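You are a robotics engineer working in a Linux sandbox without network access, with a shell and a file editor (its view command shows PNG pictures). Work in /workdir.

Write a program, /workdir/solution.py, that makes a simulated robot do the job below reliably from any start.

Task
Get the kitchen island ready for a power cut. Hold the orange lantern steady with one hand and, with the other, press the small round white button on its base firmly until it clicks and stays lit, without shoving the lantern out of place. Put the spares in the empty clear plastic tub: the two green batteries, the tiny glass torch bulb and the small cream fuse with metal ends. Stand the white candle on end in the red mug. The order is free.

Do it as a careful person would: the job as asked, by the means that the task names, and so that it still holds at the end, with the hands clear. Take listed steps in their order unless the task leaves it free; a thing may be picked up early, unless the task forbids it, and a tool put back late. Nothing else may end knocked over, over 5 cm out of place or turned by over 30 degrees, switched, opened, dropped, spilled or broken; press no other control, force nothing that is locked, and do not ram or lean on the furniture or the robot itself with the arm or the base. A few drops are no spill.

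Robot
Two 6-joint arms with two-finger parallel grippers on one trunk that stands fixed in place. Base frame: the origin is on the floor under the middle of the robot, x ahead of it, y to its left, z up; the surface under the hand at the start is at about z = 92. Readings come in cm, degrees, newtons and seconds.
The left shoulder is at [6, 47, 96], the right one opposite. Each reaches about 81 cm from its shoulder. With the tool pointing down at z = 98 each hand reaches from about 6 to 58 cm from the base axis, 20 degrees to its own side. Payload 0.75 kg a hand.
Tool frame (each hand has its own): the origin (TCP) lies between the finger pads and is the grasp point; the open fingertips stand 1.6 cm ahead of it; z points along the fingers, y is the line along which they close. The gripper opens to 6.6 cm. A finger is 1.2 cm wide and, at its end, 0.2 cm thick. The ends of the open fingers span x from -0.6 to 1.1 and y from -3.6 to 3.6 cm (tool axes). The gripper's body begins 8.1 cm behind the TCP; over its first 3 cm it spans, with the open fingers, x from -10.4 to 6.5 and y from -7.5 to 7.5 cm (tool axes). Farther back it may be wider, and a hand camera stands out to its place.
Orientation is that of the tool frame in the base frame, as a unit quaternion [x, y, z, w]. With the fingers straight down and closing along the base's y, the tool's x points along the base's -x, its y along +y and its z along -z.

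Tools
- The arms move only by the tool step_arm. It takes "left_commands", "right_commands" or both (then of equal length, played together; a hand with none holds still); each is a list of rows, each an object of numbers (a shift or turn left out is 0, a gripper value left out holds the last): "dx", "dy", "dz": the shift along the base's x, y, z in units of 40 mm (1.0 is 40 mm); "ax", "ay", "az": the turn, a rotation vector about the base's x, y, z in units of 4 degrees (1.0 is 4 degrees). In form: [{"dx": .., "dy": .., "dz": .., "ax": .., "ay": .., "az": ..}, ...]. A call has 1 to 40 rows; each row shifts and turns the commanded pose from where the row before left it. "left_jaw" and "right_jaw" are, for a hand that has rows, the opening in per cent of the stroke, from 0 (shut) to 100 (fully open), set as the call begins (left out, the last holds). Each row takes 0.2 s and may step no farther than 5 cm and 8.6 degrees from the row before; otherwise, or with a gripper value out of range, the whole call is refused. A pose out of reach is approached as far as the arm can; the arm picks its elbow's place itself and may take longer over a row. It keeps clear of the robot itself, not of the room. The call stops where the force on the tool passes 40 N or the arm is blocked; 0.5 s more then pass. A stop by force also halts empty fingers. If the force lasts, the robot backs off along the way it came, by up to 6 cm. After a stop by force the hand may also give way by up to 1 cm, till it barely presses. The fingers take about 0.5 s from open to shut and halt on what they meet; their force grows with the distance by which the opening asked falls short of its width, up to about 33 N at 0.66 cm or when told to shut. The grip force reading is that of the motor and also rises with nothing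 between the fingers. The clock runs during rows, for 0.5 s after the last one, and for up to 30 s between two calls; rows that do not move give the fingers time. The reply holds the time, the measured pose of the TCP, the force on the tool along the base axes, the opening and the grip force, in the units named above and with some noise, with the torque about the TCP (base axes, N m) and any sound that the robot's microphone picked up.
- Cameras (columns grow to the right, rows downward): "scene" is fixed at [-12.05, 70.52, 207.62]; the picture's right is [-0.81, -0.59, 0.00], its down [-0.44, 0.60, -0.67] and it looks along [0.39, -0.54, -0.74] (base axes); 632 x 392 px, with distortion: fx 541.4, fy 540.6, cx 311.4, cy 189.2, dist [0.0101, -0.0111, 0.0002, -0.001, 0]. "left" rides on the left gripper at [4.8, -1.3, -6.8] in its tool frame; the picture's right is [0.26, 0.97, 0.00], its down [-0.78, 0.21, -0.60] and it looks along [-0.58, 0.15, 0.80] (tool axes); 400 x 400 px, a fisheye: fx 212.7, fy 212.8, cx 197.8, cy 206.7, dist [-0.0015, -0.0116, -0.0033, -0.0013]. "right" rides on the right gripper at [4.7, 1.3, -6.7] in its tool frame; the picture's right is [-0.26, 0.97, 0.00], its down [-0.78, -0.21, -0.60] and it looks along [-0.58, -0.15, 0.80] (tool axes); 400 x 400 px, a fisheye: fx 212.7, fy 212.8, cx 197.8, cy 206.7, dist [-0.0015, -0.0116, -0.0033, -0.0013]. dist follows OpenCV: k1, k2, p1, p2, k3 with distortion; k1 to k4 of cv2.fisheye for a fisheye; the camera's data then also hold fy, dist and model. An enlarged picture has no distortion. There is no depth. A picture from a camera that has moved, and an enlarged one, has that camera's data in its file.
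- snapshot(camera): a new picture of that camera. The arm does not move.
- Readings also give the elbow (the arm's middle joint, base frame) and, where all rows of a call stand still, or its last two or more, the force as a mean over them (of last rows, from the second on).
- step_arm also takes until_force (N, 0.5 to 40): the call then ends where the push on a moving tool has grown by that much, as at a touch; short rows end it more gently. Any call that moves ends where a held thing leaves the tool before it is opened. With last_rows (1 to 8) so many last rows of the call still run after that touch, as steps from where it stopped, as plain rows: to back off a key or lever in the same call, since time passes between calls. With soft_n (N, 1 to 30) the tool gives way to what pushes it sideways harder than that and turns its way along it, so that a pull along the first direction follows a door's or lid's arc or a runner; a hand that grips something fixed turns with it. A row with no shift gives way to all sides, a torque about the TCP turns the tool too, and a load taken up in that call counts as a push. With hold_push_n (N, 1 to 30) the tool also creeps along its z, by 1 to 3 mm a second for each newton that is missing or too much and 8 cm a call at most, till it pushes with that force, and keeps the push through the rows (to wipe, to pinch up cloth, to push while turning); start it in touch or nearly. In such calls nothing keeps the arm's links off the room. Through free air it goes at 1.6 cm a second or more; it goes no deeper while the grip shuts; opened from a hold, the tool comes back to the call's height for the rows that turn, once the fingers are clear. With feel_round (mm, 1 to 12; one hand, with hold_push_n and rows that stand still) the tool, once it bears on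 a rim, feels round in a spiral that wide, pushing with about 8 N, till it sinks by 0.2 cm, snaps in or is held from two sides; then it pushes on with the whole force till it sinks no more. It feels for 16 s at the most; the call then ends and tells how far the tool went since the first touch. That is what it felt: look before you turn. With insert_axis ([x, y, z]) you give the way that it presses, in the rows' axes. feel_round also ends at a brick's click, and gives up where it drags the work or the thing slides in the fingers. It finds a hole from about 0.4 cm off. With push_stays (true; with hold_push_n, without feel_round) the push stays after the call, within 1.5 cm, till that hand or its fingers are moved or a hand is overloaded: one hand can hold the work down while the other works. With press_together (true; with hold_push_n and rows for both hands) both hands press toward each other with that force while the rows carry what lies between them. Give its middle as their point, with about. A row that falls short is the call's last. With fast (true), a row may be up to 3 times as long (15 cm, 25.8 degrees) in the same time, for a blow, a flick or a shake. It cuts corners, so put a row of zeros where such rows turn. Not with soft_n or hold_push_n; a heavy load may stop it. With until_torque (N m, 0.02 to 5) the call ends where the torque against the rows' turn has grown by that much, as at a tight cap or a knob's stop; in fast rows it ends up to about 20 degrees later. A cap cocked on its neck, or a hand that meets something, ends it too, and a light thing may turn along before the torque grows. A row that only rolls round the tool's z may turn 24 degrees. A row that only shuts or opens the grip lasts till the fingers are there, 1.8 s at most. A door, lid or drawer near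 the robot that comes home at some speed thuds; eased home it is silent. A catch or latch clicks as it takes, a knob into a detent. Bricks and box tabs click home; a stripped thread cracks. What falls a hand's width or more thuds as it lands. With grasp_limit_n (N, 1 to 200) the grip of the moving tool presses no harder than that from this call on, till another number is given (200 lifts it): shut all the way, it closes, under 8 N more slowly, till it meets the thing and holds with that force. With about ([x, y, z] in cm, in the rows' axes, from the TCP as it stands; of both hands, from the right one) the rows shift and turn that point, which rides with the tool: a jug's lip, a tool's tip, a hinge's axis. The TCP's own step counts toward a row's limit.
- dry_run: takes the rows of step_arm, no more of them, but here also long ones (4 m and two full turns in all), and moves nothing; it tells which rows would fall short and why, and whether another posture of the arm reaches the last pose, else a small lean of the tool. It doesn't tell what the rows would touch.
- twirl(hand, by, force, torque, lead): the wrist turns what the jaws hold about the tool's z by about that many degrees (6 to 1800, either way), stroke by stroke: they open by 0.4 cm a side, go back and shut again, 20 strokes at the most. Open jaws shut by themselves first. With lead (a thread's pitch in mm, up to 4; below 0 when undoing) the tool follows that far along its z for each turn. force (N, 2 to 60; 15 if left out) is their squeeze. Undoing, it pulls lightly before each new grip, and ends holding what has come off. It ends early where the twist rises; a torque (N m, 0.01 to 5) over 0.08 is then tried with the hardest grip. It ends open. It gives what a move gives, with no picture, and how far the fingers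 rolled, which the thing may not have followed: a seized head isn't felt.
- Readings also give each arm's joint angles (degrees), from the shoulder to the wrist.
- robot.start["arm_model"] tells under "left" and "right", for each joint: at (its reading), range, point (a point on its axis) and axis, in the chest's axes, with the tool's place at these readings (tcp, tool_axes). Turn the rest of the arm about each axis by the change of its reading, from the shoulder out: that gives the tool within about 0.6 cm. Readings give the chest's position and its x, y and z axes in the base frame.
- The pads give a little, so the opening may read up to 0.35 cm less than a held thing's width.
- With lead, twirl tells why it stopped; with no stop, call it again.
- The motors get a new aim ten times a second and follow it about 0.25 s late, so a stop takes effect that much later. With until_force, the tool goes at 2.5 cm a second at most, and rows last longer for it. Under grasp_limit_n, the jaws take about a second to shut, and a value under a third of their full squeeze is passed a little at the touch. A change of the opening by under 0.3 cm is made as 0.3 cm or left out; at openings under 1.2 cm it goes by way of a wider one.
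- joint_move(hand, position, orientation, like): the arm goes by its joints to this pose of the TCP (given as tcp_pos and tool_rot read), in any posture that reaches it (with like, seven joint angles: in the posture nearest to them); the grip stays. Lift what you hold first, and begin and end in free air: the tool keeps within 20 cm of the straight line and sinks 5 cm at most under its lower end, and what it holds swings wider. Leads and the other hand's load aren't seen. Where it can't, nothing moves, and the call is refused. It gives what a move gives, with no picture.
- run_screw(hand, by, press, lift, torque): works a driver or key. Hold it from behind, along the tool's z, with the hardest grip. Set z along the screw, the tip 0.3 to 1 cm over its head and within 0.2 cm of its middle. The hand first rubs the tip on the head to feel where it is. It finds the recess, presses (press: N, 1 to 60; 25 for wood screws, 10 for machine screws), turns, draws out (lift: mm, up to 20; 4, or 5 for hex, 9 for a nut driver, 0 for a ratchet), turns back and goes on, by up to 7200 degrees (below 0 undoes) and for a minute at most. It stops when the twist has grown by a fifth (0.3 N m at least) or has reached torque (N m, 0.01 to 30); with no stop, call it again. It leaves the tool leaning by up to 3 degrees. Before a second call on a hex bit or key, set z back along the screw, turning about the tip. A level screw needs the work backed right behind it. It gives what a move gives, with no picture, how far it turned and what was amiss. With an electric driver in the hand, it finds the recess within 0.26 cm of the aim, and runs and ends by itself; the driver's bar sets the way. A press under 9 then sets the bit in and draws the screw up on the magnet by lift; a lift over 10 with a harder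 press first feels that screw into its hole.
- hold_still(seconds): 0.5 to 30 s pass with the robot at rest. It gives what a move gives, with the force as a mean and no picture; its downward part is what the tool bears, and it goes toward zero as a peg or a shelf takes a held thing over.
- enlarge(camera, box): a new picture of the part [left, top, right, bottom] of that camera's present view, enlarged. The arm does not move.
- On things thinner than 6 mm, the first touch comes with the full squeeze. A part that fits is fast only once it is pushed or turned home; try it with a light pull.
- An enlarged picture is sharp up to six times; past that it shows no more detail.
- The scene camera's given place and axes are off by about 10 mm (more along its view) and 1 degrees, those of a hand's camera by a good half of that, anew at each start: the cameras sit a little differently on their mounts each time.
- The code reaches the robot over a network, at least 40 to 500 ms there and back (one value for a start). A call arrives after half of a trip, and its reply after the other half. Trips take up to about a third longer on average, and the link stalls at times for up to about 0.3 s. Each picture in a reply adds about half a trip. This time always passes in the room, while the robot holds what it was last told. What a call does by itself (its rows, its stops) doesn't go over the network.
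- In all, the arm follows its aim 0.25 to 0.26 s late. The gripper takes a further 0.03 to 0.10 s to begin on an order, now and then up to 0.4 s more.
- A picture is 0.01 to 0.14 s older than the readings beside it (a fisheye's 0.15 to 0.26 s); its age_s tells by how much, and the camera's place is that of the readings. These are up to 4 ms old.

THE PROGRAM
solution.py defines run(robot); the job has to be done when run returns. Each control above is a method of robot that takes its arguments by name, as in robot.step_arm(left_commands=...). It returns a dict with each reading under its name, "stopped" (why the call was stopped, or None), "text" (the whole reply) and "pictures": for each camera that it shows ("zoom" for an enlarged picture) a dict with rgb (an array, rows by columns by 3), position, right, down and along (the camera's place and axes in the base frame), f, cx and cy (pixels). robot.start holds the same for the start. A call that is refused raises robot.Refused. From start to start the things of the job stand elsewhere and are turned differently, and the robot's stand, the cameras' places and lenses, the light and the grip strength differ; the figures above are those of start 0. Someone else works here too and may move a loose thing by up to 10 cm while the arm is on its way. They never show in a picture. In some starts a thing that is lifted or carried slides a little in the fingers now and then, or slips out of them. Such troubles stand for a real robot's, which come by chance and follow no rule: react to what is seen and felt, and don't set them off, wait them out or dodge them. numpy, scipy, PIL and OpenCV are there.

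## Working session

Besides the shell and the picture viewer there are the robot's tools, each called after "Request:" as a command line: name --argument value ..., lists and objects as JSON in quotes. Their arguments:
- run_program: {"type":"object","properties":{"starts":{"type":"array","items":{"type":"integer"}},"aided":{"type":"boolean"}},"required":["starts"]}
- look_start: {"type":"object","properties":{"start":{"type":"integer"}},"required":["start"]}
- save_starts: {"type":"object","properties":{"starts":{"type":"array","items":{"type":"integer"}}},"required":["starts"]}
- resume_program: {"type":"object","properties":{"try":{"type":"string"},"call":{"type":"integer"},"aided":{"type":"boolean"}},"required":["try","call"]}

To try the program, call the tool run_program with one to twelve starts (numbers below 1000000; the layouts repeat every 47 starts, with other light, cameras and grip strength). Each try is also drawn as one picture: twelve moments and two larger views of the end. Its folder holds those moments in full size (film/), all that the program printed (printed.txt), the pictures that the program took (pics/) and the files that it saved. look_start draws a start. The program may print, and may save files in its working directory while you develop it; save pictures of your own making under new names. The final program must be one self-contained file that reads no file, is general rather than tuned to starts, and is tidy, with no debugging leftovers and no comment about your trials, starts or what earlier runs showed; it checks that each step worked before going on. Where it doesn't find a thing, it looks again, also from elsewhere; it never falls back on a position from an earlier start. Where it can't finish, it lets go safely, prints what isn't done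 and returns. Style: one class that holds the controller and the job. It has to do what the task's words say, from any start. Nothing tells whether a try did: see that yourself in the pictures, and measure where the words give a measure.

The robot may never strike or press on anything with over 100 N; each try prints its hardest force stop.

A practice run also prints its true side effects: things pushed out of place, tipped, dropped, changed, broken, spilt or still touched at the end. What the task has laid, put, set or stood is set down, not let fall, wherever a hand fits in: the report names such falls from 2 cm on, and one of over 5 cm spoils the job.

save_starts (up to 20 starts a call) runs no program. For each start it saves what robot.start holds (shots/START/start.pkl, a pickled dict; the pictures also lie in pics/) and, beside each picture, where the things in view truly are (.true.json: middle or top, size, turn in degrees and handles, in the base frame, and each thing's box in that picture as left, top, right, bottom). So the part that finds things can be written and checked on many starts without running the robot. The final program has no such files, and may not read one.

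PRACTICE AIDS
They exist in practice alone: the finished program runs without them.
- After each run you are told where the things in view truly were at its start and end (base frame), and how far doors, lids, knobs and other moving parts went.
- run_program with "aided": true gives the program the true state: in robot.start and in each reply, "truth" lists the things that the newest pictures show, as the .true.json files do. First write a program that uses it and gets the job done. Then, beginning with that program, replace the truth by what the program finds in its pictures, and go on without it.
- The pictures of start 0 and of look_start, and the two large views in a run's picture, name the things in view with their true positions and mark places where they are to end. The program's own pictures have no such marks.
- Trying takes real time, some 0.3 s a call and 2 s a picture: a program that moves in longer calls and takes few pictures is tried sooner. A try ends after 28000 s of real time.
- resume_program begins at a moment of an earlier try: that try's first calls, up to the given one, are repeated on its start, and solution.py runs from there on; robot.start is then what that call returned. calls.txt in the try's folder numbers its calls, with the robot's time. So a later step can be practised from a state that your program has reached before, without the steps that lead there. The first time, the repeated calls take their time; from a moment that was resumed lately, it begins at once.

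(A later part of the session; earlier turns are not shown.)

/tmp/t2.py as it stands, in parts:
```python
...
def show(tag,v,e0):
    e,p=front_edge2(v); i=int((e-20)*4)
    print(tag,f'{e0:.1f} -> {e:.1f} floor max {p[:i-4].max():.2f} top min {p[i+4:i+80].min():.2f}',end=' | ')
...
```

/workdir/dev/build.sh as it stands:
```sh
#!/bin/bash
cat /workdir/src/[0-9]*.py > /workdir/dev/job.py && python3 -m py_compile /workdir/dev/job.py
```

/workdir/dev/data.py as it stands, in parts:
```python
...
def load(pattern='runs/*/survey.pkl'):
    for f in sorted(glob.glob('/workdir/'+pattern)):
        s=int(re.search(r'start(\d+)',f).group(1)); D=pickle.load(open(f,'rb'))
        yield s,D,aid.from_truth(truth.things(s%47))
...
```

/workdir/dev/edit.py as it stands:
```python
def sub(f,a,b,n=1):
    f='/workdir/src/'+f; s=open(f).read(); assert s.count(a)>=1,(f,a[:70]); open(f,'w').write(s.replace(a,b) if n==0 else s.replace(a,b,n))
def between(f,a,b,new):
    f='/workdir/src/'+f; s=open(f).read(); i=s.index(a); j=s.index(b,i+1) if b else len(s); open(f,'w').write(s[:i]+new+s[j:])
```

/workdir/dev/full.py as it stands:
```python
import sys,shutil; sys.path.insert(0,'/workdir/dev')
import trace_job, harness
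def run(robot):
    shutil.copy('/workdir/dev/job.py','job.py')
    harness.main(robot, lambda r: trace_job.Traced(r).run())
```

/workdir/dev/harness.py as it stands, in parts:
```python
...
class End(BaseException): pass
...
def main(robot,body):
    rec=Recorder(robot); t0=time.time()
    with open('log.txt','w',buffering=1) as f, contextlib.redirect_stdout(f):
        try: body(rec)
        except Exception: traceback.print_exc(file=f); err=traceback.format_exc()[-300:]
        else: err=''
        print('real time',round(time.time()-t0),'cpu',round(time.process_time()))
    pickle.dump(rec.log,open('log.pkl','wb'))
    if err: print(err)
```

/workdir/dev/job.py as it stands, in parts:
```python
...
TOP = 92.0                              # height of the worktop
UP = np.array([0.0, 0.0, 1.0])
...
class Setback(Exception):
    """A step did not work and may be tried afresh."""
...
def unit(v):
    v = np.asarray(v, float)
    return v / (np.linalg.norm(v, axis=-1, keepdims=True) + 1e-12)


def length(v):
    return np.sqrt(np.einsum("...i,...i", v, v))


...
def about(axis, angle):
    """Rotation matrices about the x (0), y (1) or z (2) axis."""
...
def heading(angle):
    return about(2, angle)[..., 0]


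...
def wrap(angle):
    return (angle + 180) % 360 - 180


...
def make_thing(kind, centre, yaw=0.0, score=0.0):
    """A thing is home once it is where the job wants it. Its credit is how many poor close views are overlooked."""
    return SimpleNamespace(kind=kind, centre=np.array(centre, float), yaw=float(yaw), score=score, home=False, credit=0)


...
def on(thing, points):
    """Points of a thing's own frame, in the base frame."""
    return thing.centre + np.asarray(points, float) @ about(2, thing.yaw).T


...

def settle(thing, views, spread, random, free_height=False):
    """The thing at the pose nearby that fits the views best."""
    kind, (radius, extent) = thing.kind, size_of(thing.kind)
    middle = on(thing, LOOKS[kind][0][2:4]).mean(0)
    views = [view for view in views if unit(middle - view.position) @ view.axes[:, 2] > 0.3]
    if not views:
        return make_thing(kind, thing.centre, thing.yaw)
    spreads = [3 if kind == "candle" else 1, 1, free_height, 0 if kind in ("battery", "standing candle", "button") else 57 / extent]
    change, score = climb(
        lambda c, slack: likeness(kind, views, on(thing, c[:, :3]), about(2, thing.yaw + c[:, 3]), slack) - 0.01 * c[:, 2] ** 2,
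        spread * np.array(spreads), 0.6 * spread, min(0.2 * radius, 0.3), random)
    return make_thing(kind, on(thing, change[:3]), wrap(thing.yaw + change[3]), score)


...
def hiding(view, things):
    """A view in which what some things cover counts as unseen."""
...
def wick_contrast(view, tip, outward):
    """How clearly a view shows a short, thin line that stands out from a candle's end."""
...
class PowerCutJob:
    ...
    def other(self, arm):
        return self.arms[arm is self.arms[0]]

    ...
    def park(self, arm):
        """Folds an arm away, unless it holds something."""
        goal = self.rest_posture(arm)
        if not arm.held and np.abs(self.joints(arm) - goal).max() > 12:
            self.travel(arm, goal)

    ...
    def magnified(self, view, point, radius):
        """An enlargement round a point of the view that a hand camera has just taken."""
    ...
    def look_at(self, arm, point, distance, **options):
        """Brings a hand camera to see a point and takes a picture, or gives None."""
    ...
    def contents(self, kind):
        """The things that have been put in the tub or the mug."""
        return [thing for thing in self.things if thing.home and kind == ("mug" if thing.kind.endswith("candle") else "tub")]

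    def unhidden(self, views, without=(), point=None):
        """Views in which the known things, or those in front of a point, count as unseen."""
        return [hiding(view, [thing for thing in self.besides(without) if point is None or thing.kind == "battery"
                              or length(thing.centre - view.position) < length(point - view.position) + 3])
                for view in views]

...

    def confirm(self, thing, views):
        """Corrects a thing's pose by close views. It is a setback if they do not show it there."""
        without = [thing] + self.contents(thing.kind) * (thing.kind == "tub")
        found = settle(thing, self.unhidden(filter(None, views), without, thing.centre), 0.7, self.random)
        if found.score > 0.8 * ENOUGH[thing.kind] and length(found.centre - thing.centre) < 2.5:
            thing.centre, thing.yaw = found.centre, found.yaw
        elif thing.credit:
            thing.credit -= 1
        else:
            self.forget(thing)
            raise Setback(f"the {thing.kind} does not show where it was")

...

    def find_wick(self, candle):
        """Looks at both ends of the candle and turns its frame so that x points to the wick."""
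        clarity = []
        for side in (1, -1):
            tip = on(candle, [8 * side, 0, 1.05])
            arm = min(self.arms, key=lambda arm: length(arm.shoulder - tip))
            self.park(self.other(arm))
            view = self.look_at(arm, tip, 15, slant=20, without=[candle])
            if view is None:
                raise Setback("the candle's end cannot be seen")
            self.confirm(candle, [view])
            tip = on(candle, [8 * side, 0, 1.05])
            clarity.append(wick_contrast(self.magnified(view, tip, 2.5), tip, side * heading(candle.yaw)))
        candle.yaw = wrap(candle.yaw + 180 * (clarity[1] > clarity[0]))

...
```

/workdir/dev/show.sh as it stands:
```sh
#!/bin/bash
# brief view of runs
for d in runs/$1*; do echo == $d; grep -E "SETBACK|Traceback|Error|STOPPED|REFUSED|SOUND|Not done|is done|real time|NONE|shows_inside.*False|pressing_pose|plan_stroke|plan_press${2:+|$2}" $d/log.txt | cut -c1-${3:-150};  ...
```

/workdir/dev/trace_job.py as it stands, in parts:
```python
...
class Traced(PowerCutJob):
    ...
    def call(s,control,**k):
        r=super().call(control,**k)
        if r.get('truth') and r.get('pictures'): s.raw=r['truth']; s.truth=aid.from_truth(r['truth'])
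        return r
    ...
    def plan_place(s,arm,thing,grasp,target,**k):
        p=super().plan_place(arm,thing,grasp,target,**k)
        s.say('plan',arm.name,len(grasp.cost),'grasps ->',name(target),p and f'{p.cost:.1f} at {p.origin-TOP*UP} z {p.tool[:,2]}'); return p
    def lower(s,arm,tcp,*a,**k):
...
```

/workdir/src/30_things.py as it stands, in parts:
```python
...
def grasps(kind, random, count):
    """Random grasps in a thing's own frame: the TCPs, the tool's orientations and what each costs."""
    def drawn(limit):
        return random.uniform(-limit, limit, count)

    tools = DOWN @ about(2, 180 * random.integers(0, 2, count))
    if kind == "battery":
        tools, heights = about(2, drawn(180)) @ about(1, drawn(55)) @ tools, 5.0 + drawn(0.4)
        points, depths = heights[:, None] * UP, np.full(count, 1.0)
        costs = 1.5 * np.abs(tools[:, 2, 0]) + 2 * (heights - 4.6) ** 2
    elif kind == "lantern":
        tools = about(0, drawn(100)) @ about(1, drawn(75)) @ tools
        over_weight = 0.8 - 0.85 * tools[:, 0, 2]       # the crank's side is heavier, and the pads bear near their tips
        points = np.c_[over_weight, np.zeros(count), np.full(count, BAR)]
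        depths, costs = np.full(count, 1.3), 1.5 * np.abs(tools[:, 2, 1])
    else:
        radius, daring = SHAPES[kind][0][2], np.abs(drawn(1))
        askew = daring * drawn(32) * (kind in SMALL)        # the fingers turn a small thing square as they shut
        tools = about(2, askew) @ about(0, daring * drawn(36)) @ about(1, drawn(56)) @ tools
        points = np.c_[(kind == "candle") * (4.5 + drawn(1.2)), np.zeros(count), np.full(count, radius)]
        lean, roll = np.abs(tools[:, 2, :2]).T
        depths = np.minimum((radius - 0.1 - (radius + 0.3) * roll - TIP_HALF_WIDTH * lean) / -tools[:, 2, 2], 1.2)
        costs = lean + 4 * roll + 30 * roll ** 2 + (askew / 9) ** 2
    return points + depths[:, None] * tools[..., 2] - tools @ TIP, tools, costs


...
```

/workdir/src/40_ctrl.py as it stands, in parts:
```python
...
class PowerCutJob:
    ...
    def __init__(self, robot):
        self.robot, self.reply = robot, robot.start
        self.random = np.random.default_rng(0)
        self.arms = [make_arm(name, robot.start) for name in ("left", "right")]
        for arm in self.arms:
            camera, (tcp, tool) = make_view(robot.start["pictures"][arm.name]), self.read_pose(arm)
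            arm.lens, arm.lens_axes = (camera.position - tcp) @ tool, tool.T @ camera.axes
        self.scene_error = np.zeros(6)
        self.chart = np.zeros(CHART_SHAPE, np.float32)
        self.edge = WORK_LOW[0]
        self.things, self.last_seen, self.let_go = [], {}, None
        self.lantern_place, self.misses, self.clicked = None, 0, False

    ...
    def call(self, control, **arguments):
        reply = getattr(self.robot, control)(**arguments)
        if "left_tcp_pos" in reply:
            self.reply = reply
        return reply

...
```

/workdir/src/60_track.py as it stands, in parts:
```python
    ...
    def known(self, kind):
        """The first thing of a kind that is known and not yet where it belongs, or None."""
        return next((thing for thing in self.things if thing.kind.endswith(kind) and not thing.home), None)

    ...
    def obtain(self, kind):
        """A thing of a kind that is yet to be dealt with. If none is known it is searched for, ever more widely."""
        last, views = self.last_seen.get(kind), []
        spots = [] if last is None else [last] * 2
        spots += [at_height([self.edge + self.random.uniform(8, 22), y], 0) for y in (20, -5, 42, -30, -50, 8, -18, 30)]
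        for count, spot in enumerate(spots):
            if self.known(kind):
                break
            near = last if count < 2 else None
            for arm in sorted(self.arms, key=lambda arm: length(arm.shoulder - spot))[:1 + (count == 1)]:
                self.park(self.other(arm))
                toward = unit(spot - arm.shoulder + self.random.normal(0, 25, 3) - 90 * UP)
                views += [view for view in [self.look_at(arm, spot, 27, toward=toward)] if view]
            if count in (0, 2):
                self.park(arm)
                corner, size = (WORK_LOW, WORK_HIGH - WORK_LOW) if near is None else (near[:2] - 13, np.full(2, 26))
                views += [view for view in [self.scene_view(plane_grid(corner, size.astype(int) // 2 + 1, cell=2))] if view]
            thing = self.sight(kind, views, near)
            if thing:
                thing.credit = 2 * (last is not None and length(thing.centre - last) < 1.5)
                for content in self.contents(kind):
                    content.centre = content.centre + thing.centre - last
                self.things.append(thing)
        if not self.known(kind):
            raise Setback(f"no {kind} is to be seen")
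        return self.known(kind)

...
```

```bash
cd /workdir; PYTHONPATH=dev python3 - <<'E'
from edit import sub, between
sub('35_find.py','''def settle(thing, views, spread, random, free_height=False):
    """The thing at the pose nearby that fits the views best."""''','''def settle(thing, views, spread, random, free_height=False, both_ends=True):
    """The thing at the pose nearby that fits the views best. The candle moves lengthwise only if both ends show."""''')
sub('35_find.py','''[3 if kind == "candle" else 1, 1,''','''[3 * both_ends if kind == "candle" else 1, 1,''')
between('60_track.py','''    def confirm(''','''        if found.score > 0.8''','''    def confirm(self, thing, views):
        """Corrects a thing's pose by close views. It is a setback if they do not show it there."""
        views = self.unhidden(filter(None, views), [thing] + self.contents(thing.kind) * (thing.kind == "tub"), thing.centre)
        found = settle(thing, views, 0.7, self.random, both_ends=len(views) > 1)
''')
between('60_track.py','''    def find_wick''',None,'''    def look_at_end(self, candle, side):
        """A view of one end of the candle from somewhere above, and an enlargement of that end."""
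        tip = on(candle, [8 * side, 0, 1.05])
        arm = min(self.arms, key=lambda arm: length(arm.shoulder - tip))
        self.park(self.other(arm))
        view = self.look_at(arm, tip, 15, toward=unit(self.random.normal(-UP, 0.2)), slant=20, without=[candle])
        if view is None:
            raise Setback("the candle's end cannot be seen")
        self.confirm(candle, [view])
        return view, self.magnified(view, on(candle, [8 * side, 0, 1.05]), 2.8)

    def find_wick(self, candle):
        """Looks at both ends of the candle until the wick shows, and turns the candle's frame so that x points to it."""
        clarity = np.zeros(2)
        for _ in range(4):
            views, ends = zip(*[self.look_at_end(candle, side) for side in (1, -1)])
            self.confirm(candle, views)
            clarity += [wick_contrast(end, on(candle, [8 * side, 0, 1.05]), side * heading(candle.yaw))
                        for end, side in zip(ends, (1, -1))]
            if clarity.max() > 0.08 + 2 * clarity.min():
                break
        candle.yaw = wrap(candle.yaw + 180 * (clarity[1] > clarity[0]))
''')
E
bash dev/build.sh; cat > /tmp/t.py <<'E'
import sys,pickle; sys.path.insert(0,'/workdir/dev')
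from job import *
np.set_printoptions(precision=2,suppress=True,linewidth=200)
rnd=np.random.default_rng(0)
for r in '018_start4 019_start1 019_start11 019_start14'.split():
    C=[c for c in pickle.load(open(f'/workdir/runs/{r}/cases.pkl','rb')) if c['what']=='wick']
    for a,b in zip(C[::2],C[1::2]):
        cand=[t for t in a['things'] if t.kind=='candle'][0]; others=[t for t in a['things'] if t is not cand]
        T=[t for t in a['truth'] if t.kind=='candle'][0]
        for off in (0,1,-1):
            c0=make_thing('candle',on(cand,[off,0,0]),cand.yaw)
            vs=[hiding(x['views'][0],[t for t in others if length(t.centre-x['views'][0].position)<length(cand.centre-x['views'][0].position)+3]) for x in (a,b)]
            f=settle(c0,vs,0.7,rnd)
            w=[wick_contrast(x['views'][1],on(f,[8*s,0,1.05]),s*heading(f.yaw)) for x,s in((a,1),(b,-1))]
            print(r,a['n'],off,(f.centre-T.centre)@about(2,T.yaw),round(wrap(f.yaw-T.yaw)),round(f.score,2),np.array(w))
E
python3 /tmp/t.py
```

```text
018_start4 145 0 [ 0.3  -0.42  0.  ] 0 0.76 [0.49 0.09]
018_start4 145 1 [ 0.32 -0.41  0.  ] 0 0.75 [0.47 0.07]
018_start4 145 -1 [ 0.29 -0.42  0.  ] 0 0.76 [0.48 0.06]
019_start1 150 0 [0.16 0.16 0.  ] 0 0.84 [0.74 0.02]
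019_start1 150 1 [0.19 0.15 0.  ] 0 0.84 [0.74 0.01]
019_start1 150 -1 [0.22 0.14 0.  ] 0 0.84 [0.7  0.01]
019_start1 184 0 [-0.03  0.58  0.  ] -180 0.87 [0.01 0.28]
019_start1 184 1 [0.04 0.6  0.  ] -180 0.87 [0.01 0.3 ]
019_start1 184 -1 [0.02 0.6  0.  ] -180 0.87 [0.01 0.26]
019_start11 166 0 [-0.04  0.15  0.  ] 0 0.76 [0.59 0.03]
019_start11 166 1 [-0.09  0.16  0.  ] 0 0.76 [0.62 0.03]
019_start11 166 -1 [-0.07  0.16  0.  ] 0 0.76 [0.61 0.03]
019_start11 186 0 [-0.    0.16  0.  ] 0 0.76 [0.59 0.05]
019_start11 186 1 [-0.02  0.17  0.  ] 0 0.76 [0.59 0.03]
019_start11 186 -1 [-0.05  0.19  0.  ] 0 0.77 [0.55 0.07]
019_start11 204 0 [-0.01  0.19  0.  ] 180 0.82 [0.03 0.44]
019_start11 204 1 [0.04 0.19 0.  ] 180 0.83 [0.03 0.45]
019_start11 204 -1 [-0.01  0.18  0.  ] 180 0.82 [0.03 0.43]
019_start14 294 0 [-0.11 -0.04  0.  ] -179 0.83 [0.03 0.25]
019_start14 294 1 [-0.12 -0.07  0.  ] -179 0.83 [0.04 0.27]
019_start14 294 -1 [-0.13 -0.04  0.  ] -179 0.83 [0.03 0.19]
```

```bash
cd /workdir; PYTHONPATH=dev python3 - <<'E'
from edit import sub, between
sub('40_ctrl.py','''self.things, self.last_seen, self.let_go = [], {}, None''','''self.things, self.last_seen, self.vain_searches, self.let_go = [], {}, [], None''')
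sub('60_track.py','''            if self.known(kind):
                break
            near''','''            if self.known(kind) or self.vain_searches.count(kind) > 2:
                break
            near''')
sub('60_track.py','''        if not self.known(kind):
            raise''','''        if not self.known(kind):
            self.vain_searches.append(kind)
            raise''')
sub('30_things.py','4 * roll + 30 * roll ** 2','4 * roll + 60 * roll ** 2')
s=open('dev/harness.py').read()
s=s.replace("        except Exception: traceback","        except End as e: print('ABORTED',e); err='aborted'\n        except Exception: traceback")
open('dev/harness.py','w').write(s)
s=open('dev/trace_job.py').read()
s=s.replace("        r=super().call(control,**k)\n","        if s.robot.t>1100: raise harness.End('time cap')\n        r=super().call(control,**k)\n")
s=s.replace("p and f'{p.cost:.1f} at {p.origin-TOP*UP} z {p.tool[:,2]}')","p and f'{p.cost:.1f} at {p.origin-TOP*UP} z {p.tool[:,2]} roll {p.grasp.tool[2,1]:.2f}')")
open('dev/trace_job.py','w').write(s)
s=open('dev/show.sh').read().replace('SETBACK|','SETBACK|ABORTED|'); open('dev/show.sh','w').write(s)
E
bash dev/build.sh; cmp solution.py dev/full.py
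```

```text
(no output)
```

Request:
run_program --starts '[1,6,25,9]' --aided true

```text
start 1: the program ran to its end; ended at 508 s after 291 calls; force stops 0; side effects: none; picture: runs/020_start1/film.png
truly, at the start (base frame, cm): wind-up lantern middle [55.0, -3.0, 105.4], turned -120.0 degrees; lantern switch middle [49.5, 0.2, 96.5], slid to -0.0 (shut 0.0, open 0.4); torch battery middle [46.6, 47.3, 95.0], turned -43.0 degrees; food tub middle [54.3, 19.5, 95.5], turned 102.0 degrees; torch battery middle [54.9, 49.6, 95.0], turned 149.0 degrees; cartridge fuse middle [42.0, 35.3, 92.7], turned 51.0 degrees; household candle middle [42.4, -0.4, 93.0], turned -170.0 degrees; red mug middle [54.1, -24.4, 96.5], turned -20.0 degrees; juice glass middle [67.0, 45.0, 96.8], turned 90.0 degrees; island gadget cupboard right drawer middle [51.8, -46.6, 76.8], slid to 0.0 (shut 0.0, open 30.0)
truly, at the end (base frame, cm): wind-up lantern middle [55.1, -3.0, 105.4], turned -120.0 degrees; lantern switch middle [49.6, 0.2, 96.5], slid to -0.0 (shut 0.0, open 0.4); torch battery middle [53.2, 20.0, 95.4], turned -37.0 degrees; food tub middle [54.3, 19.5, 95.5], turned 102.0 degrees; torch battery middle [57.4, 20.3, 95.4], turned 94.0 degrees; cartridge fuse middle [53.8, 17.1, 93.1], turned -140.0 degrees; household candle middle [41.7, -18.1, 93.1], turned -174.0 degrees; red mug middle [54.1, -24.4, 96.5], turned -20.0 degrees
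truly, parts that move: lantern switch slides from 0 (shut) to 4 (open) mm: -0 at the start, -0 to 3 on the way, -0 at the end; island gadget cupboard right drawer slides from 0 (shut) to 300 (open) mm: 0 at the start, 0 to 0 on the way, 0 at the end; island bowl cupboard right drawer slides from 0 (shut) to 300 (open) mm: 0 at the start, 0 to 0 on the way, 0 at the end; lantern crank turns from 0 (shut) to 360 (open) degrees: 0 at the start, 0 to 0 on the way, -0 at the end; island gadget cupboard left drawer slides from 0 (shut) to 300 (open) mm: 0 at the start, 0 to 0 on the way, 0 at the end; kitchen scale tare button slides from 0 (shut) to 2 (open) mm: -0 at the start, -0 to -0 on the way, -0 at the end

start 6: the program ran to its end; ended at 639 s after 351 calls; force stops 1, the hardest at 40 N; side effects: none; picture: runs/020_start6/film.png
truly, at the start (base frame, cm): wind-up lantern middle [64.3, -9.8, 105.4], turned -77.0 degrees; torch battery middle [48.2, 37.2, 95.0], turned -35.0 degrees; food tub middle [66.2, 15.0, 95.5], turned -98.0 degrees; torch battery middle [58.4, 25.6, 95.0], turned 72.0 degrees; torch bulb middle [53.5, 13.8, 92.6], turned -117.0 degrees; cartridge fuse middle [55.4, 20.6, 92.7], turned 92.0 degrees; household candle middle [52.1, -10.1, 93.0], turned -174.0 degrees; red mug middle [61.6, -42.6, 96.5], turned -76.0 degrees
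truly, at the end (base frame, cm): wind-up lantern middle [64.2, -9.6, 105.4], turned -77.0 degrees; lantern switch middle [58.0, -11.0, 96.5], slid to -0.0 (shut 0.0, open 0.4); torch battery middle [64.7, 17.9, 95.4], turned -1.0 degrees; food tub middle [66.2, 15.0, 95.5], turned -98.0 degrees; torch battery middle [63.5, 13.4, 95.4], turned 126.0 degrees; torch bulb middle [70.0, 17.2, 92.9], turned 73.0 degrees; cartridge fuse middle [68.2, 13.0, 93.1], turned 71.0 degrees; household candle middle [61.6, -41.0, 100.6], turned -142.0 degrees; red mug middle [61.6, -42.6, 96.5], turned -76.0 degrees
truly, parts that move: lantern switch slides from 0 (shut) to 4 (open) mm: -0 at the start, -0 to 3.5 on the way, -0 at the end; island bowl cupboard right drawer slides from 0 (shut) to 300 (open) mm: 0 at the start, 0 to 0 on the way, 0 at the end; island gadget cupboard right drawer slides from 0 (shut) to 300 (open) mm: 0 at the start, 0 to 0 on the way, 0 at the end; island gadget cupboard left drawer slides from 0 (shut) to 300 (open) mm: 0 at the start, 0 to 0 on the way, 0 at the end; lantern crank turns from 0 (shut) to 360 (open) degrees: 0 at the start, 0 to 1.9 on the way, 1.8 at the end

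start 25: the program ran to its end; ended at 445 s after 260 calls; force stops 0; side effects: none; picture: runs/020_start25/film.png
truly, at the start (base frame, cm): wind-up lantern middle [46.8, -8.3, 105.4], turned -148.0 degrees; lantern switch middle [43.4, -2.9, 96.5], slid to -0.0 (shut 0.0, open 0.4); torch battery middle [38.5, 13.6, 95.0], turned -134.0 degrees; food tub middle [52.3, 14.1, 95.5], turned -97.0 degrees; torch battery middle [45.1, 34.2, 95.0], turned 65.0 degrees; torch bulb middle [50.6, 3.0, 92.6], turned -1.0 degrees; cartridge fuse middle [32.8, 26.3, 92.7], turned 177.0 degrees; household candle middle [33.4, -16.8, 93.0], turned -169.0 degrees; red mug middle [43.8, -41.4, 96.5], turned -23.0 degrees; sugar cane stick middle [59.2, 48.0, 93.4], turned -176.0 degrees; sugar cane stick middle [62.8, 48.0, 93.4], turned -4.0 degrees; lantern crank middle [39.3, -13.1, 95.5], turned to 0.0 degrees (shut 0.0, open 360.0); juice glass middle [62.0, 30.0, 96.8], turned 90.0 degrees; juice glass middle [62.0, -28.0, 96.8], turned 90.0 degrees; sugar cane stick middle [66.8, 48.0, 93.4], turned -4.0 degrees; fried plantain piece middle [67.6, -48.4, 93.9], turned 90.0 degrees
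truly, at the end (base frame, cm): wind-up lantern middle [46.9, -8.4, 105.4], turned -148.0 degrees; lantern switch middle [43.5, -3.0, 96.5], slid to -0.0 (shut 0.0, open 0.4); torch battery middle [55.8, 14.2, 95.4], turned -174.0 degrees; food tub middle [52.3, 14.1, 95.5], turned -97.0 degrees; torch battery middle [51.3, 14.5, 95.4], turned -38.0 degrees; torch bulb middle [54.7, 11.1, 93.0], turned 5.0 degrees; cartridge fuse middle [51.2, 11.0, 93.1], turned -118.0 degrees; household candle middle [42.0, -40.9, 100.6], turned -130.0 degrees; red mug middle [43.8, -41.4, 96.5], turned -23.0 degrees; lantern crank middle [39.3, -13.1, 95.5], turned to 0.0 degrees (shut 0.0, open 360.0)
truly, parts that move: lantern switch slides from 0 (shut) to 4 (open) mm: -0 at the start, -0 to 4 on the way, -0 at the end; lantern crank turns from 0 (shut) to 360 (open) degrees: 0 at the start, 0 to 0 on the way, 0 at the end; island gadget cupboard right drawer slides from 0 (shut) to 300 (open) mm: 0 at the start, 0 to 0 on the way, 0 at the end; island bowl cupboard left drawer slides from 0 (shut) to 300 (open) mm: 0 at the start, 0 to 0 on the way, 0 at the end; cane mill crank turns from 0 (shut) to 360 (open) degrees: -0 at the start, -0 to -0 on the way, -0 at the end; island gadget cupboard left drawer slides from 0 (shut) to 300 (open) mm: 0 at the start, 0 to 0 on the way, 0 at the end; island bowl cupboard right drawer slides from 0 (shut) to 300 (open) mm: 0 at the start, 0 to 0 on the way, 0 at the end

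start 9: the program ran to its end; ended at 589 s after 338 calls; force stops 0; side effects: none; picture: runs/020_start9/film.png
truly, at the start (base frame, cm): wind-up lantern middle [57.8, -8.6, 105.4], turned 4.0 degrees; lantern switch middle [58.2, -14.9, 96.5], slid to -0.0 (shut 0.0, open 0.4); torch battery middle [56.4, 30.4, 95.0], turned 172.0 degrees; food tub middle [62.9, 18.5, 95.5], turned -1.0 degrees; torch battery middle [52.5, 42.9, 95.0], turned -72.0 degrees; torch bulb middle [52.1, 25.0, 92.6], turned 25.0 degrees; cartridge fuse middle [42.5, 34.1, 92.7], turned 49.0 degrees; household candle middle [46.7, -6.8, 93.0], turned -177.0 degrees; red mug middle [44.4, -31.7, 96.5], turned -165.0 degrees
truly, at the end (base frame, cm): wind-up lantern middle [57.6, -8.9, 105.4], turned 4.0 degrees; lantern switch middle [58.1, -15.2, 96.5], slid to -0.0 (shut 0.0, open 0.4); torch battery middle [60.7, 20.4, 95.4], turned 161.0 degrees; food tub middle [62.9, 18.5, 95.5], turned -2.0 degrees; torch battery middle [65.4, 19.7, 95.4], turned -146.0 degrees; torch bulb middle [64.2, 17.4, 93.0], turned 62.0 degrees; cartridge fuse middle [62.9, 15.4, 93.1], turned 69.0 degrees; household candle middle [47.4, -32.8, 100.6], turned -134.0 degrees; red mug middle [44.4, -31.7, 96.5], turned -165.0 degrees
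truly, parts that move: lantern switch slides from 0 (shut) to 4 (open) mm: -0 at the start, -0 to 3.6 on the way, -0 at the end; lantern crank turns from 0 (shut) to 360 (open) degrees: 0 at the start, 0 to 0.1 on the way, 0.1 at the end; island gadget cupboard right drawer slides from 0 (shut) to 300 (open) mm: 0 at the start, 0 to 0 on the way, 0 at the end; island gadget cupboard left drawer slides from 0 (shut) to 300 (open) mm: 0 at the start, 0 to 0 on the way, 0 at the end; island bowl cupboard right drawer slides from 0 (shut) to 300 (open) mm: 0 at the start, 0 to 0 on the way, 0 at the end
```

```bash
cd /workdir; bash dev/show.sh 020 'wick|confirm.*UNREG'
```

```text
== runs/020_start1
  60    113s    confirm bulb(53.4,9.2,0.0,117) -> bulb(53.2,9.4,0.0,115) 0.63 UNREG err(-0.0,0.1,0) z0.6 t0
  62    115s    confirm bulb(53.2,9.4,0.0,115) -> bulb(53.3,9.4,0.0,115) 0.59 UNREG err(0.1,0.1,-0) z0.6 t0
  72    132s   confirm tub(55.0,19.3,0.0,10) -> tub(53.5,19.0,0.0,4) 0.69 UNREG err(-0.8,-0.5,-98) z3.5 t0
  91    164s SETBACK the battery does not show where it was
 161    274s   find_wick candle
      wick 0.032
      wick 0.478
   STOPPED 178 stopped in row 1 (right hand): the held thing left the tool; the commanded pose is now the measured one
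 181    308s SETBACK the candle has slipped out of the right hand
 188    323s   find_wick candle
      wick 0.004
      wick 0.965
   STOPPED 203 stopped in row 5 (right hand): the held thing left the tool; the commanded pose is now the measured one
 205    357s SETBACK the candle has slipped out of the right hand
 212    371s   find_wick candle
 218    385s    confirm candle(44.2,-3.8,0.0,-82) -> candle(44.3,-3.8,0.0,-83) 0.81 UNREG err(0.2,-0.1,0) z1.1 t138
      wick 0.649
      wick 0.021
   STOPPED 229 stopped in row 10 (right hand): the held thing left the tool; the commanded pose is now the measured one
 229    412s SETBACK the right arm was stopped: stopped in row 10 (right hand): the held thing left the tool; the commanded pose is now the measured o
 231    414s SETBACK the candle has slipped out of the right hand
 241    432s  plan_press left 2.2 push [0.19 0.45 0.87] q [-60.  22.  99.  86.  32.  23.] hold z [-0.96  0.02 -0.28] q [ 34.  21.  66.  52.  31. 122.]
 241    432s  pressing_pose lantern(55.3,-2.9,0.0,-120) -> lantern(55.3,-2.9,0.0,-120)
 242    432s  plan_press left 2.2 push [ 0.32 -0.35  0.88] q [-59.  21. 101.  90.  29. 131.] hold z [-0.97 -0.01 -0.26] q [ 33.  21.  66.  57.  32. 12
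   SOUND 266 heard click
The job is done.
real time 840 cpu 72
== runs/020_start25
  87    164s   shows_inside bulb(54.5,9.9,0.0,-80) False err(-0.1,-1.2,5) z1.0 t22
 119    220s   shows_inside bulb(54.5,9.9,0.0,-80) False err(-0.1,-1.2,5) z1.0 t22
 148    271s   shows_inside bulb(54.5,9.9,0.0,-80) False err(-0.2,-1.2,5) z1.0 t22
 150    274s   find_wick candle
      wick 0.405
      wick 0.013
   STOPPED 165 stopped in row 5 (right hand): the held thing left the tool; the commanded pose is now the measured one
 167    299s SETBACK the candle has slipped out of the right hand
 174    311s   find_wick candle
      wick 0.033
      wick 0.781
 191    346s   confirm mug(42.1,-41.1,0.0,-24) -> mug(41.9,-41.3,0.0,-20) 0.33 UNREG err(-0.1,-0.7,3) z4.5 t0
 206    369s   confirm mug(41.9,-41.3,0.0,-20) -> mug(42.1,-41.2,0.0,-24) 0.48 UNREG err(0.1,-0.6,-1) z4.5 t0
 209    370s  plan_press left 2.2 push [0.4  0.36 0.84] q [ -45.   16.  107.  -91.   21. -143.] hold z [-0.92  0.   -0.39] q [ 49.   1.  87. -32.  30.
 209    370s  pressing_pose lantern(46.8,-8.5,0.0,-147) -> lantern(46.8,-8.5,0.0,-147)
 210    370s  plan_press left 2.2 push [ 0.   -0.59  0.81] q [ -62.   17.  106.   95.   27. -156.] hold z [-0.85 -0.01 -0.53] q [ 48.   5.  78. -19.  
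   SOUND 235 heard click
The job is done.
real time 737 cpu 64
== runs/020_start6
  43     95s   confirm tub(66.4,14.5,0.0,173) -> tub(66.5,14.5,0.0,172) 0.89 UNREG err(0.3,-0.5,-90) z3.5 t0
  76    150s   confirm tub(66.4,14.4,0.0,172) -> tub(66.4,14.5,0.0,170) 0.88 UNREG err(0.2,-0.5,-92) z3.5 t0
  95    186s SETBACK the battery does not show where it was
 111    216s   confirm tub(66.3,14.4,0.0,172) -> tub(66.4,14.4,0.0,170) 0.90 UNREG err(0.2,-0.6,-92) z3.5 t0
 155    291s   shows_inside fuse(68.2,12.8,0.0,162) False err(0.0,-0.2,1) z1.1 t1
 157    295s   find_wick candle
      wick 0.289
      wick 0.008
 194    356s  plan_press left 11.6 push [0.32 0.74 0.59] q [-57.  50.  57.  90.  16. -60.] hold z [-0.09  0.97 -0.23] q [ 37.  30.  53. -42.  28. 134.
 194    356s  pressing_pose lantern(64.1,-9.7,0.0,-77) -> lantern(64.1,-9.7,0.0,216)
 195    356s  plan_stroke right 7/12 lift 0 cost 2.4 y_z -0.96
 216    402s  plan_stroke right 6/6 lift 0 cost 1.7 y_z -0.75
 236    437s  plan_press left 4.4 push [ 0.   -0.45  0.89] q [ -50.   38.   78.  111.   25. -153.] hold z [-0.96 -0.03 -0.26] q [ 28.  28.  55.  35.  
   STOPPED 246 stopped in row 5 (right hand): the force on the tool passed its limit at 40 N (the readings are from after the stop); the commanded pos
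 246    462s SETBACK the right arm was stopped: stopped in row 5 (right hand): the force on the tool passed its limit at 40 N (the readings are from a
 258    485s  plan_press left 4.2 push [-0.05 -0.41  0.91] q [ -49.   38.   80.  120.   24. -155.] hold z [-0.96  0.01 -0.27] q [ 29.  28.  55.  30.  
 258    485s  pressing_pose lantern(64.6,-9.2,0.0,-138) -> lantern(64.6,-9.2,0.0,-138)
 259    485s  plan_press left 4.3 push [-0.01 -0.45  0.89] q [ -50.   38.   79.  113.   25. -152.] hold z [-0.96 -0.02 -0.28] q [ 28.  28.  54.  31.  
   SOUND 283 heard click
 306    562s  plan_stroke right 8/11 lift 0 cost 2.3 y_z -0.90
 330    605s  plan_stroke right 3/3 lift 0 cost 3.6 y_z 0.98
The job is done.
real time 1043 cpu 68
== runs/020_start9
  41     77s   confirm tub(63.9,18.0,0.0,-2) -> tub(63.2,18.8,0.0,-5) 0.87 UNREG err(0.3,0.3,-4) z3.5 t0
  67    122s   confirm tub(63.2,18.8,0.0,-5) -> tub(63.3,18.7,0.0,-3) 0.82 UNREG err(0.4,0.2,-1) z3.5 t0
  95    172s   confirm tub(63.1,18.8,0.0,-4) -> tub(63.1,18.8,0.0,-5) 0.86 UNREG err(0.3,0.3,-3) z3.5 t0
 143    248s   find_wick candle
      wick 0.389
      wick 0.036
 154    278s    confirm candle(46.7,-7.1,0.0,-87) -> candle(46.4,-7.1,0.0,-87) 0.73 UNREG err(-0.3,-0.3,-0) z1.0 t0
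 183    322s  plan_press none
 183    322s  pressing_pose lantern(58.1,-9.1,0.0,3) -> lantern(58.1,-9.1,0.0,243)
 184    322s  plan_stroke right 12/21 lift 0 cost 1.3 y_z 0.95
 205    370s  plan_stroke right 11/11 lift 0 cost 0.9 y_z -0.94
 225    408s  plan_stroke right 2/2 lift 0 cost 2.6 y_z 0.15
 247    438s  plan_press left 3.0 push [ 0.23 -0.4   0.89] q [-59.  32.  83.  79.  27. 139.] hold z [-0.96  0.02 -0.28] q [ 24.  22.  64.  61.  44. 11
   SOUND 273 heard click
 296    511s  plan_stroke right 13/20 lift 0 cost 1.3 y_z 0.95
 316    550s  plan_stroke right 8/8 lift 0 cost 1.2 y_z -0.93
The job is done.
real time 957 cpu 66
```

```bash
cd /workdir; sed -n '/deliver candle/,/light_lantern/p' runs/020_start1/log.txt | cut -c1-190; echo; sed -n '/deliver candle/,/SETBACK/p' runs/020_start25/log.txt | cut -c1-190
```

```text
 161    274s deliver candle mug
 161    274s  check_delivery mug
 161    274s  pick candle .
 161    274s   find_wick candle
 163    279s    confirm candle(42.5,-0.9,0.0,101) -> candle(42.7,-0.9,0.0,101) 0.75 reg err(0.3,-0.5,-179) z1.0 t0
 167    288s    confirm candle(42.7,-0.9,0.0,101) -> candle(42.5,-0.9,0.0,100) 0.65 reg err(0.1,-0.5,-180) z1.0 t0
 168    288s    confirm candle(42.5,-0.9,0.0,100) -> candle(42.5,-0.3,0.0,100) 0.74 reg err(0.1,0.1,-180) z1.0 t0
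      wick 0.032
      wick 0.478
 168    288s   plan left 475 grasps -> mug inf at [ 52.84 -25.22   8.6 ] z [ 0.08 -0.71  0.7 ] roll -0.15
 168    288s   plan right 367 grasps -> mug 5.9 at [ 53.88 -24.48   8.6 ] z [ 0.87 -0.13 -0.48] roll 0.15
 168    288s   take right candle *
 169    293s    jaw right 3.6 -> 3.6 F 0.0 tip [ 45.27 -12.29   7.9 ] z [-0.11  0.39 -0.91] q [ 32.  27.  63.  23.  83. 136.]
 171    295s    confirm candle(42.5,-0.3,0.0,-80) -> candle(42.5,-0.3,0.0,-80) 0.73 reg err(0.1,0.1,0) z1.0 t0
 174    298s    confirm candle(42.5,-0.3,0.0,-80) -> candle(42.5,-0.3,0.0,-80) 0.65 reg err(0.1,0.1,0) z1.0 t0
 176    301s    jaw right 0 -> 1.96 F 28.5 tip [43.73 -5.4   0.65] z [ 0.05  0.5  -0.87] q [ 40.  27.  80.  26.  53. 105.]
   STOPPED 178 stopped in row 1 (right hand): the held thing left the tool; the commanded pose is now the measured one
 181    308s    jaw right 3.6 -> 3.6 F 0.1 tip [43.05 -7.07  7.54] z [ 0.05  0.51 -0.86] q [ 39.  21.  77.  25.  61. 107.]
 181    308s SETBACK the candle has slipped out of the right hand
 181    308s recover
 184    314s deliver candle mug
 184    314s  check_delivery mug
 188    323s  detect candle ('candle(42.0,-1.9,0.0,98)', 0.69, 'err(0.2,0.1,-180) z1.1 t8')
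 188    323s  pick candle .
 188    323s   find_wick candle
 190    328s    confirm candle(42.0,-1.9,0.0,98) -> candle(42.0,-1.9,0.0,98) 0.79 reg err(0.2,0.1,-180) z1.1 t8
 194    337s    confirm candle(42.0,-1.9,0.0,98) -> candle(41.9,-2.0,0.0,98) 0.75 reg err(0.1,0.0,180) z1.1 t8
 195    337s    confirm candle(41.9,-2.0,0.0,98) -> candle(42.0,-2.4,0.0,98) 0.86 reg err(0.2,-0.4,-180) z1.1 t8
      wick 0.004
      wick 0.965
 195    337s   plan left 259 grasps -> mug inf at [ 53.85 -24.55   8.6 ] z [ 0.87 -0.07  0.49] roll -0.28
 195    337s   plan right 718 grasps -> mug 3.8 at [ 53.84 -24.58   8.6 ] z [ 0.83 -0.33 -0.45] roll -0.03
 195    337s   take right candle *
 197    346s    confirm candle(42.0,-2.4,0.0,-82) -> candle(41.9,-2.4,0.0,-82) 0.70 reg err(0.1,-0.4,-0) z1.1 t8
 199    348s    confirm candle(41.9,-2.4,0.0,-82) -> candle(42.0,-2.4,0.0,-82) 0.65 reg err(0.2,-0.4,-0) z1.1 t8
 201    351s    jaw right 0 -> 1.96 F 29.2 tip [42.55 -7.27  0.37] z [-0.03  0.45 -0.89] q [ 39.  28.  77.  24.  62. -68.]
   STOPPED 203 stopped in row 5 (right hand): the held thing left the tool; the commanded pose is now the measured one
 205    357s    jaw right 3.6 -> 3.6 F 0.1 tip [42.56 -9.03  6.55] z [-0.05  0.44 -0.9 ] q [ 38.  24.  71.  23.  73. -65.]
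 205    357s SETBACK the candle has slipped out of the right hand
 205    357s recover
 208    363s deliver candle mug
 208    363s  check_delivery mug
 212    371s  detect candle ('candle(44.3,-3.8,0.0,-83)', 0.68, 'err(0.2,-0.1,0) z1.1 t138')
 212    371s  pick candle .
 212    371s   find_wick candle
 214    376s    confirm candle(44.3,-3.8,0.0,-83) -> candle(44.2,-3.8,0.0,-82) 0.69 reg err(0.1,-0.1,1) z1.1 t138
 218    385s    confirm candle(44.2,-3.8,0.0,-82) -> candle(44.3,-3.8,0.0,-83) 0.81 UNREG err(0.2,-0.1,0) z1.1 t138
 219    385s    confirm candle(44.3,-3.8,0.0,-83) -> candle(44.3,-4.1,0.0,-83) 0.84 reg err(0.2,-0.4,0) z1.1 t138
      wick 0.649
      wick 0.021
 219    385s   plan left 72 grasps -> mug inf at [ 53.81 -24.66   8.6 ] z [ 0.77 -0.04  0.63] roll -0.41
 219    385s   plan right 316 grasps -> mug 3.8 at [ 53.67 -24.86   8.6 ] z [ 0.74 -0.6  -0.31] roll -0.03
 219    385s   take right candle *
 222    398s    confirm candle(44.3,-4.1,0.0,-83) -> candle(44.2,-4.1,0.0,-83) 0.68 reg err(0.1,-0.4,0) z1.1 t138
 224    400s    confirm candle(44.2,-4.1,0.0,-83) -> candle(44.2,-4.1,0.0,-83) 0.63 reg err(0.1,-0.4,0) z1.1 t138
 226    403s    jaw right 0 -> 1.96 F 29.1 tip [44.93 -9.35  0.22] z [-0.    0.31 -0.95] q [ 39.  31.  70.  15.  68. -62.]
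 228    406s  put right mug
 228    406s   plan right 1 grasps -> mug 3.8 at [ 53.66 -24.87   8.6 ] z [ 0.73 -0.6  -0.31] roll -0.03
 228    406s   route 3 legs
   STOPPED 229 stopped in row 10 (right hand): the held thing left the tool; the commanded pose is now the measured one
 229    412s SETBACK the right arm was stopped: stopped in row 10 (right hand): the held thing left the tool; the commanded pose is now the measured one
 229    412s recover
 231    414s  jaw right 3.6 -> 3.6 F 0.1 tip [ 47.66 -20.81  15.44] z [ 0.48 -0.21 -0.85] q [ 45.  16.  69. -29.  84. -94.]
 231    414s SETBACK the candle has slipped out of the right hand
 231    414s recover
 234    421s deliver candle mug
 234    421s  check_delivery mug
 238    430s   confirm mug(52.9,-24.2,0.0,-20) -> mug(52.8,-24.1,0.0,-21) 0.87 reg err(0.5,-0.3,-1) z4.5 t0
 238    430s   detect standing candle ('standing candle(51.3,-24.4,0.0,0)', 0.5, 'err(9.6,-6.3,84) z1.1 t51')
 238    430s   shows_inside standing candle(51.3,-24.4,0.0,0) True err(9.6,-6.3,84) z1.1 t51
 238    430s recover
 240    432s light_lantern

 150    274s deliver candle mug
 150    274s  check_delivery mug
 150    274s  pick candle .
 150    274s   find_wick candle
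 152    278s    confirm candle(33.4,-17.1,0.0,-79) -> candle(33.3,-17.1,0.0,-79) 0.74 reg err(-0.1,-0.3,-0) z1.0 t0
 155    282s    confirm candle(33.3,-17.1,0.0,-79) -> candle(33.3,-17.1,0.0,-79) 0.66 reg err(-0.1,-0.3,0) z1.0 t0
 156    282s    confirm candle(33.3,-17.1,0.0,-79) -> candle(33.3,-17.1,0.0,-79) 0.75 reg err(-0.1,-0.3,-0) z1.0 t0
      wick 0.405
      wick 0.013
 156    282s   plan left 0 grasps -> mug None
 156    282s   plan right 1095 grasps -> mug 3.4 at [ 42.61 -42.     8.6 ] z [ 0.49 -0.87  0.  ] roll 0.01
 156    282s   take right candle *
 157    286s    jaw right 3.6 -> 3.58 F 0.0 tip [ 33.37 -12.79   9.94] z [-0.17  0.38 -0.91] q [ 40.   9.  87.  24.  79. 137.]
 159    288s    confirm candle(33.3,-17.1,0.0,-79) -> candle(33.3,-17.1,0.0,-80) 0.71 reg err(-0.1,-0.3,-1) z1.0 t0
 161    290s    confirm candle(33.3,-17.1,0.0,-80) -> candle(33.4,-17.1,0.0,-80) 0.68 reg err(-0.0,-0.3,-1) z1.0 t0
 163    293s    jaw right 0 -> 1.98 F 21.7 tip [ 34.35 -22.16  -0.  ] z [ 0. -0. -1.] q [ 41.   8. 104.  -1.  68. 121.]
   STOPPED 165 stopped in row 5 (right hand): the held thing left the tool; the commanded pose is now the measured one
 167    299s    jaw right 3.6 -> 3.58 F 0.0 tip [ 34.29 -22.18   6.98] z [ 0.01 -0.   -1.  ] q [ 41.   4.  95.  -1.  81. 121.]
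 167    299s SETBACK the candle has slipped out of the right hand
 170    305s deliver candle mug
 170    305s  check_delivery mug
 174    311s  detect candle ('candle(33.3,-18.4,0.0,100)', 0.84, 'err(0.1,-0.4,-180) z1.1 t25')
 174    311s  pick candle .
 174    311s   find_wick candle
 176    318s    confirm candle(33.3,-18.4,0.0,100) -> candle(33.2,-18.4,0.0,100) 0.65 reg err(-0.0,-0.4,-180) z1.1 t25
 179    320s    confirm candle(33.2,-18.4,0.0,100) -> candle(33.2,-18.4,0.0,100) 0.74 reg err(0.0,-0.4,-180) z1.1 t25
 180    320s    confirm candle(33.2,-18.4,0.0,100) -> candle(33.1,-18.1,0.0,100) 0.81 reg err(-0.1,-0.1,-180) z1.1 t25
      wick 0.033
      wick 0.781
 180    320s   plan left 2 grasps -> mug inf at [ 42.71 -41.93   8.6 ] z [ 0.62 -0.36  0.7 ] roll -0.41
 180    320s   plan right 1152 grasps -> mug 3.2 at [ 42.68 -41.95   8.6 ] z [ 0.55 -0.83  0.03] roll 0.00
 180    320s   take right candle *
 182    330s    confirm candle(33.1,-18.1,0.0,-80) -> candle(33.1,-18.1,0.0,-80) 0.70 reg err(-0.1,-0.1,0) z1.1 t25
 184    332s    confirm candle(33.1,-18.1,0.0,-80) -> candle(33.1,-18.1,0.0,-80) 0.67 reg err(-0.1,-0.1,0) z1.1 t25
 186    336s    jaw right 0 -> 1.98 F 21.9 tip [ 34.01 -23.33   0.1 ] z [ 0.01 -0.03 -1.  ] q [ 41.   6. 106.  -2.  68. 122.]
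 188    339s  put right mug
 188    339s   plan right 1 grasps -> mug 3.2 at [ 42.58 -42.01   8.6 ] z [ 0.46 -0.89  0.03] roll 0.00
 188    339s   route 3 legs
 191    346s   confirm mug(42.1,-41.1,0.0,-24) -> mug(41.9,-41.3,0.0,-20) 0.33 UNREG err(-0.1,-0.7,3) z4.5 t0
 199    356s   lowered [ 0.04  0.1  -0.24] width 1.98
 199    356s   release right 6.6
 200    358s    jaw right 6.6 -> 6.56 F 0.0 tip [ 42.36 -42.05  12.9 ] z [ 0.46 -0.89  0.03] q [ 42.  14. 117. -82. 103. 130.]
 204    364s  check_delivery mug
 206    369s   confirm mug(41.9,-41.3,0.0,-20) -> mug(42.1,-41.2,0.0,-24) 0.48 UNREG err(0.1,-0.6,-1) z4.5 t0
 206    369s   detect standing candle ('standing candle(41.9,-41.1,0.0,8)', 0.74, 'err(-0.1,-0.2,48) z8.6 t90')
 206    369s   shows_inside standing candle(41.9,-41.1,0.0,8) True err(-0.1,-0.2,48) z8.6 t90
 206    369s recover
 208    370s light_lantern
 209    370s  detect lantern ('lantern(46.8,-8.5,0.0,-148)', 0.71, 'err(0.0,-0.2,0) z13.4 t0')
 209    370s  see_lantern lantern(46.8,-8.5,0.0,-147) 0.72 err(0.0,-0.2,1) z13.4 t0
 209    370s  plan_press left 2.2 push [0.4  0.36 0.84] q [ -45.   16.  107.  -91.   21. -143.] hold z [-0.92  0.   -0.39] q [ 49.   1.  87. -32.  30.  35.]
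 209    370s  pressing_pose lantern(46.8,-8.5,0.0,-147) -> lantern(46.8,-8.5,0.0,-147)
 210    370s  detect lantern ('lantern(46.8,-8.5,0.0,-147)', 0.72, 'err(0.0,-0.2,1) z13.4 t0')
 210    370s  see_lantern lantern(46.8,-8.5,0.0,-147) 0.72 err(-0.0,-0.2,1) z13.4 t0
 210    370s  plan_press left 2.2 push [ 0.   -0.59  0.81] q [ -62.   17.  106.   95.   27. -156.] hold z [-0.85 -0.01 -0.53] q [ 48.   5.  78. -19.  42.  23.]
 211    376s  jaw left 0 -> 0.0 F 17.4 tip [16.33 64.62 27.01] z [ 0.18  0.3  -0.94] q [ 61. -35.  95.  -1. 100.   0.]
 211    376s  take_handle right lantern *
 212    378s   jaw right 3.8 -> 3.78 F 0.0 tip [ 26.69 -47.03  27.15] z [ 0.36  0.01 -0.93] q [ -0. -35.  94.   0. 100.   0.]
 214    382s   detect lantern ('lantern(46.8,-8.5,0.0,-147)', 0.72, 'err(-0.0,-0.2,1) z13.4 t0')
 214    382s   see_lantern lantern(46.8,-8.5,0.0,-147) 0.73 err(-0.0,-0.2,1) z13.4 t0
 219    388s   jaw right 0 -> 0.96 F 21.7 tip [46.1  -9.08 25.38] z [ 0.72  0.45 -0.53] q [ 49.   4.  79. -21.  42.  26.]
 220    388s  take_handle seen lantern(46.4,-8.8,-0.0,-148) 0.36 [([46.8, -8.3, 105.4], -148.0, 0), -0.0]
 224    400s  bear [ -0.  -0. -12.] moved [ 0.04  0.01 -1.19] F [-1.8 -1.8 12.2] [([46.8, -8.3, 105.4], -148.0, 0), -0.0]
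 229    403s  find_button [0.07 0.48 0.33] [([46.8, -8.3, 105.4], -148.0, 0), -0.0]
 232    407s    push [ 0.04 -0.25 -0.07] F [ -0. -17.   2.] heard None 
 233    408s    push [ 0.08 -0.09 -0.14] F [ -0. -17.   0.] heard None 
 234    410s    push [-0.05  0.07 -0.08] F [ -1. -18.   1.] heard None 
   SOUND 235 heard click
 236    412s    push [-0.07  0.22 -0.09] F [ -1. -20.   1.] heard click [([46.8, -8.3, 105.4], -148.0, 0), 0.26]
 238    413s    push [-0.09  0.28 -0.09] F [ -2. -20.   1.] heard None [([46.8, -8.3, 105.4], -148.0, 0), 0.33]
 240    415s    push [-0.08  0.33 -0.12] F [ -0. -20.   1.] heard None [([46.8, -8.3, 105.4], -148.0, 0), 0.38]
 242    417s    push [-0.06  0.42 -0.07] F [  0. -13.   3.] heard None [([46.8, -8.3, 105.4], -148.0, 0), 0.4]
 244    418s    push [-0.08  0.48  0.02] F [ -1. -11.   3.] heard None [([46.9, -8.4, 105.4], -148.0, 0), 0.38]
 247    421s  before set down [([46.9, -8.4, 105.4], -148.0, 0), -0.0] 0.61
 249    423s  bear [0. 0. 0.] moved [-0.01  0.02  0.01] F [4.8 8.5 4.4] [([46.9, -8.4, 105.4], -148.0, 0), -0.0]
 249    423s  release right 3.8
 250    424s   jaw right 3.8 -> 3.78 F 0.1 tip [46.28 -9.17 24.1 ] z [ 0.71  0.43 -0.56] q [ 49.   5.  80. -22.  43.  26.]
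 253    428s  let_go_of_handle [([46.9, -8.4, 105.4], -148.0, 0), -0.0]
 253    428s recover
 257    442s restore_lantern
 258    442s  detect lantern ('lantern(46.9,-8.6,0.0,-148)', 0.71, 'err(-0.0,-0.2,0) z13.4 t0')
 258    442s  see_lantern lantern(46.9,-8.6,0.0,-148) 0.71 err(0.0,-0.2,-0) z13.4 t0
 258    442s recover
 260    444s unload
The job is done.
real time 737 cpu 64
```

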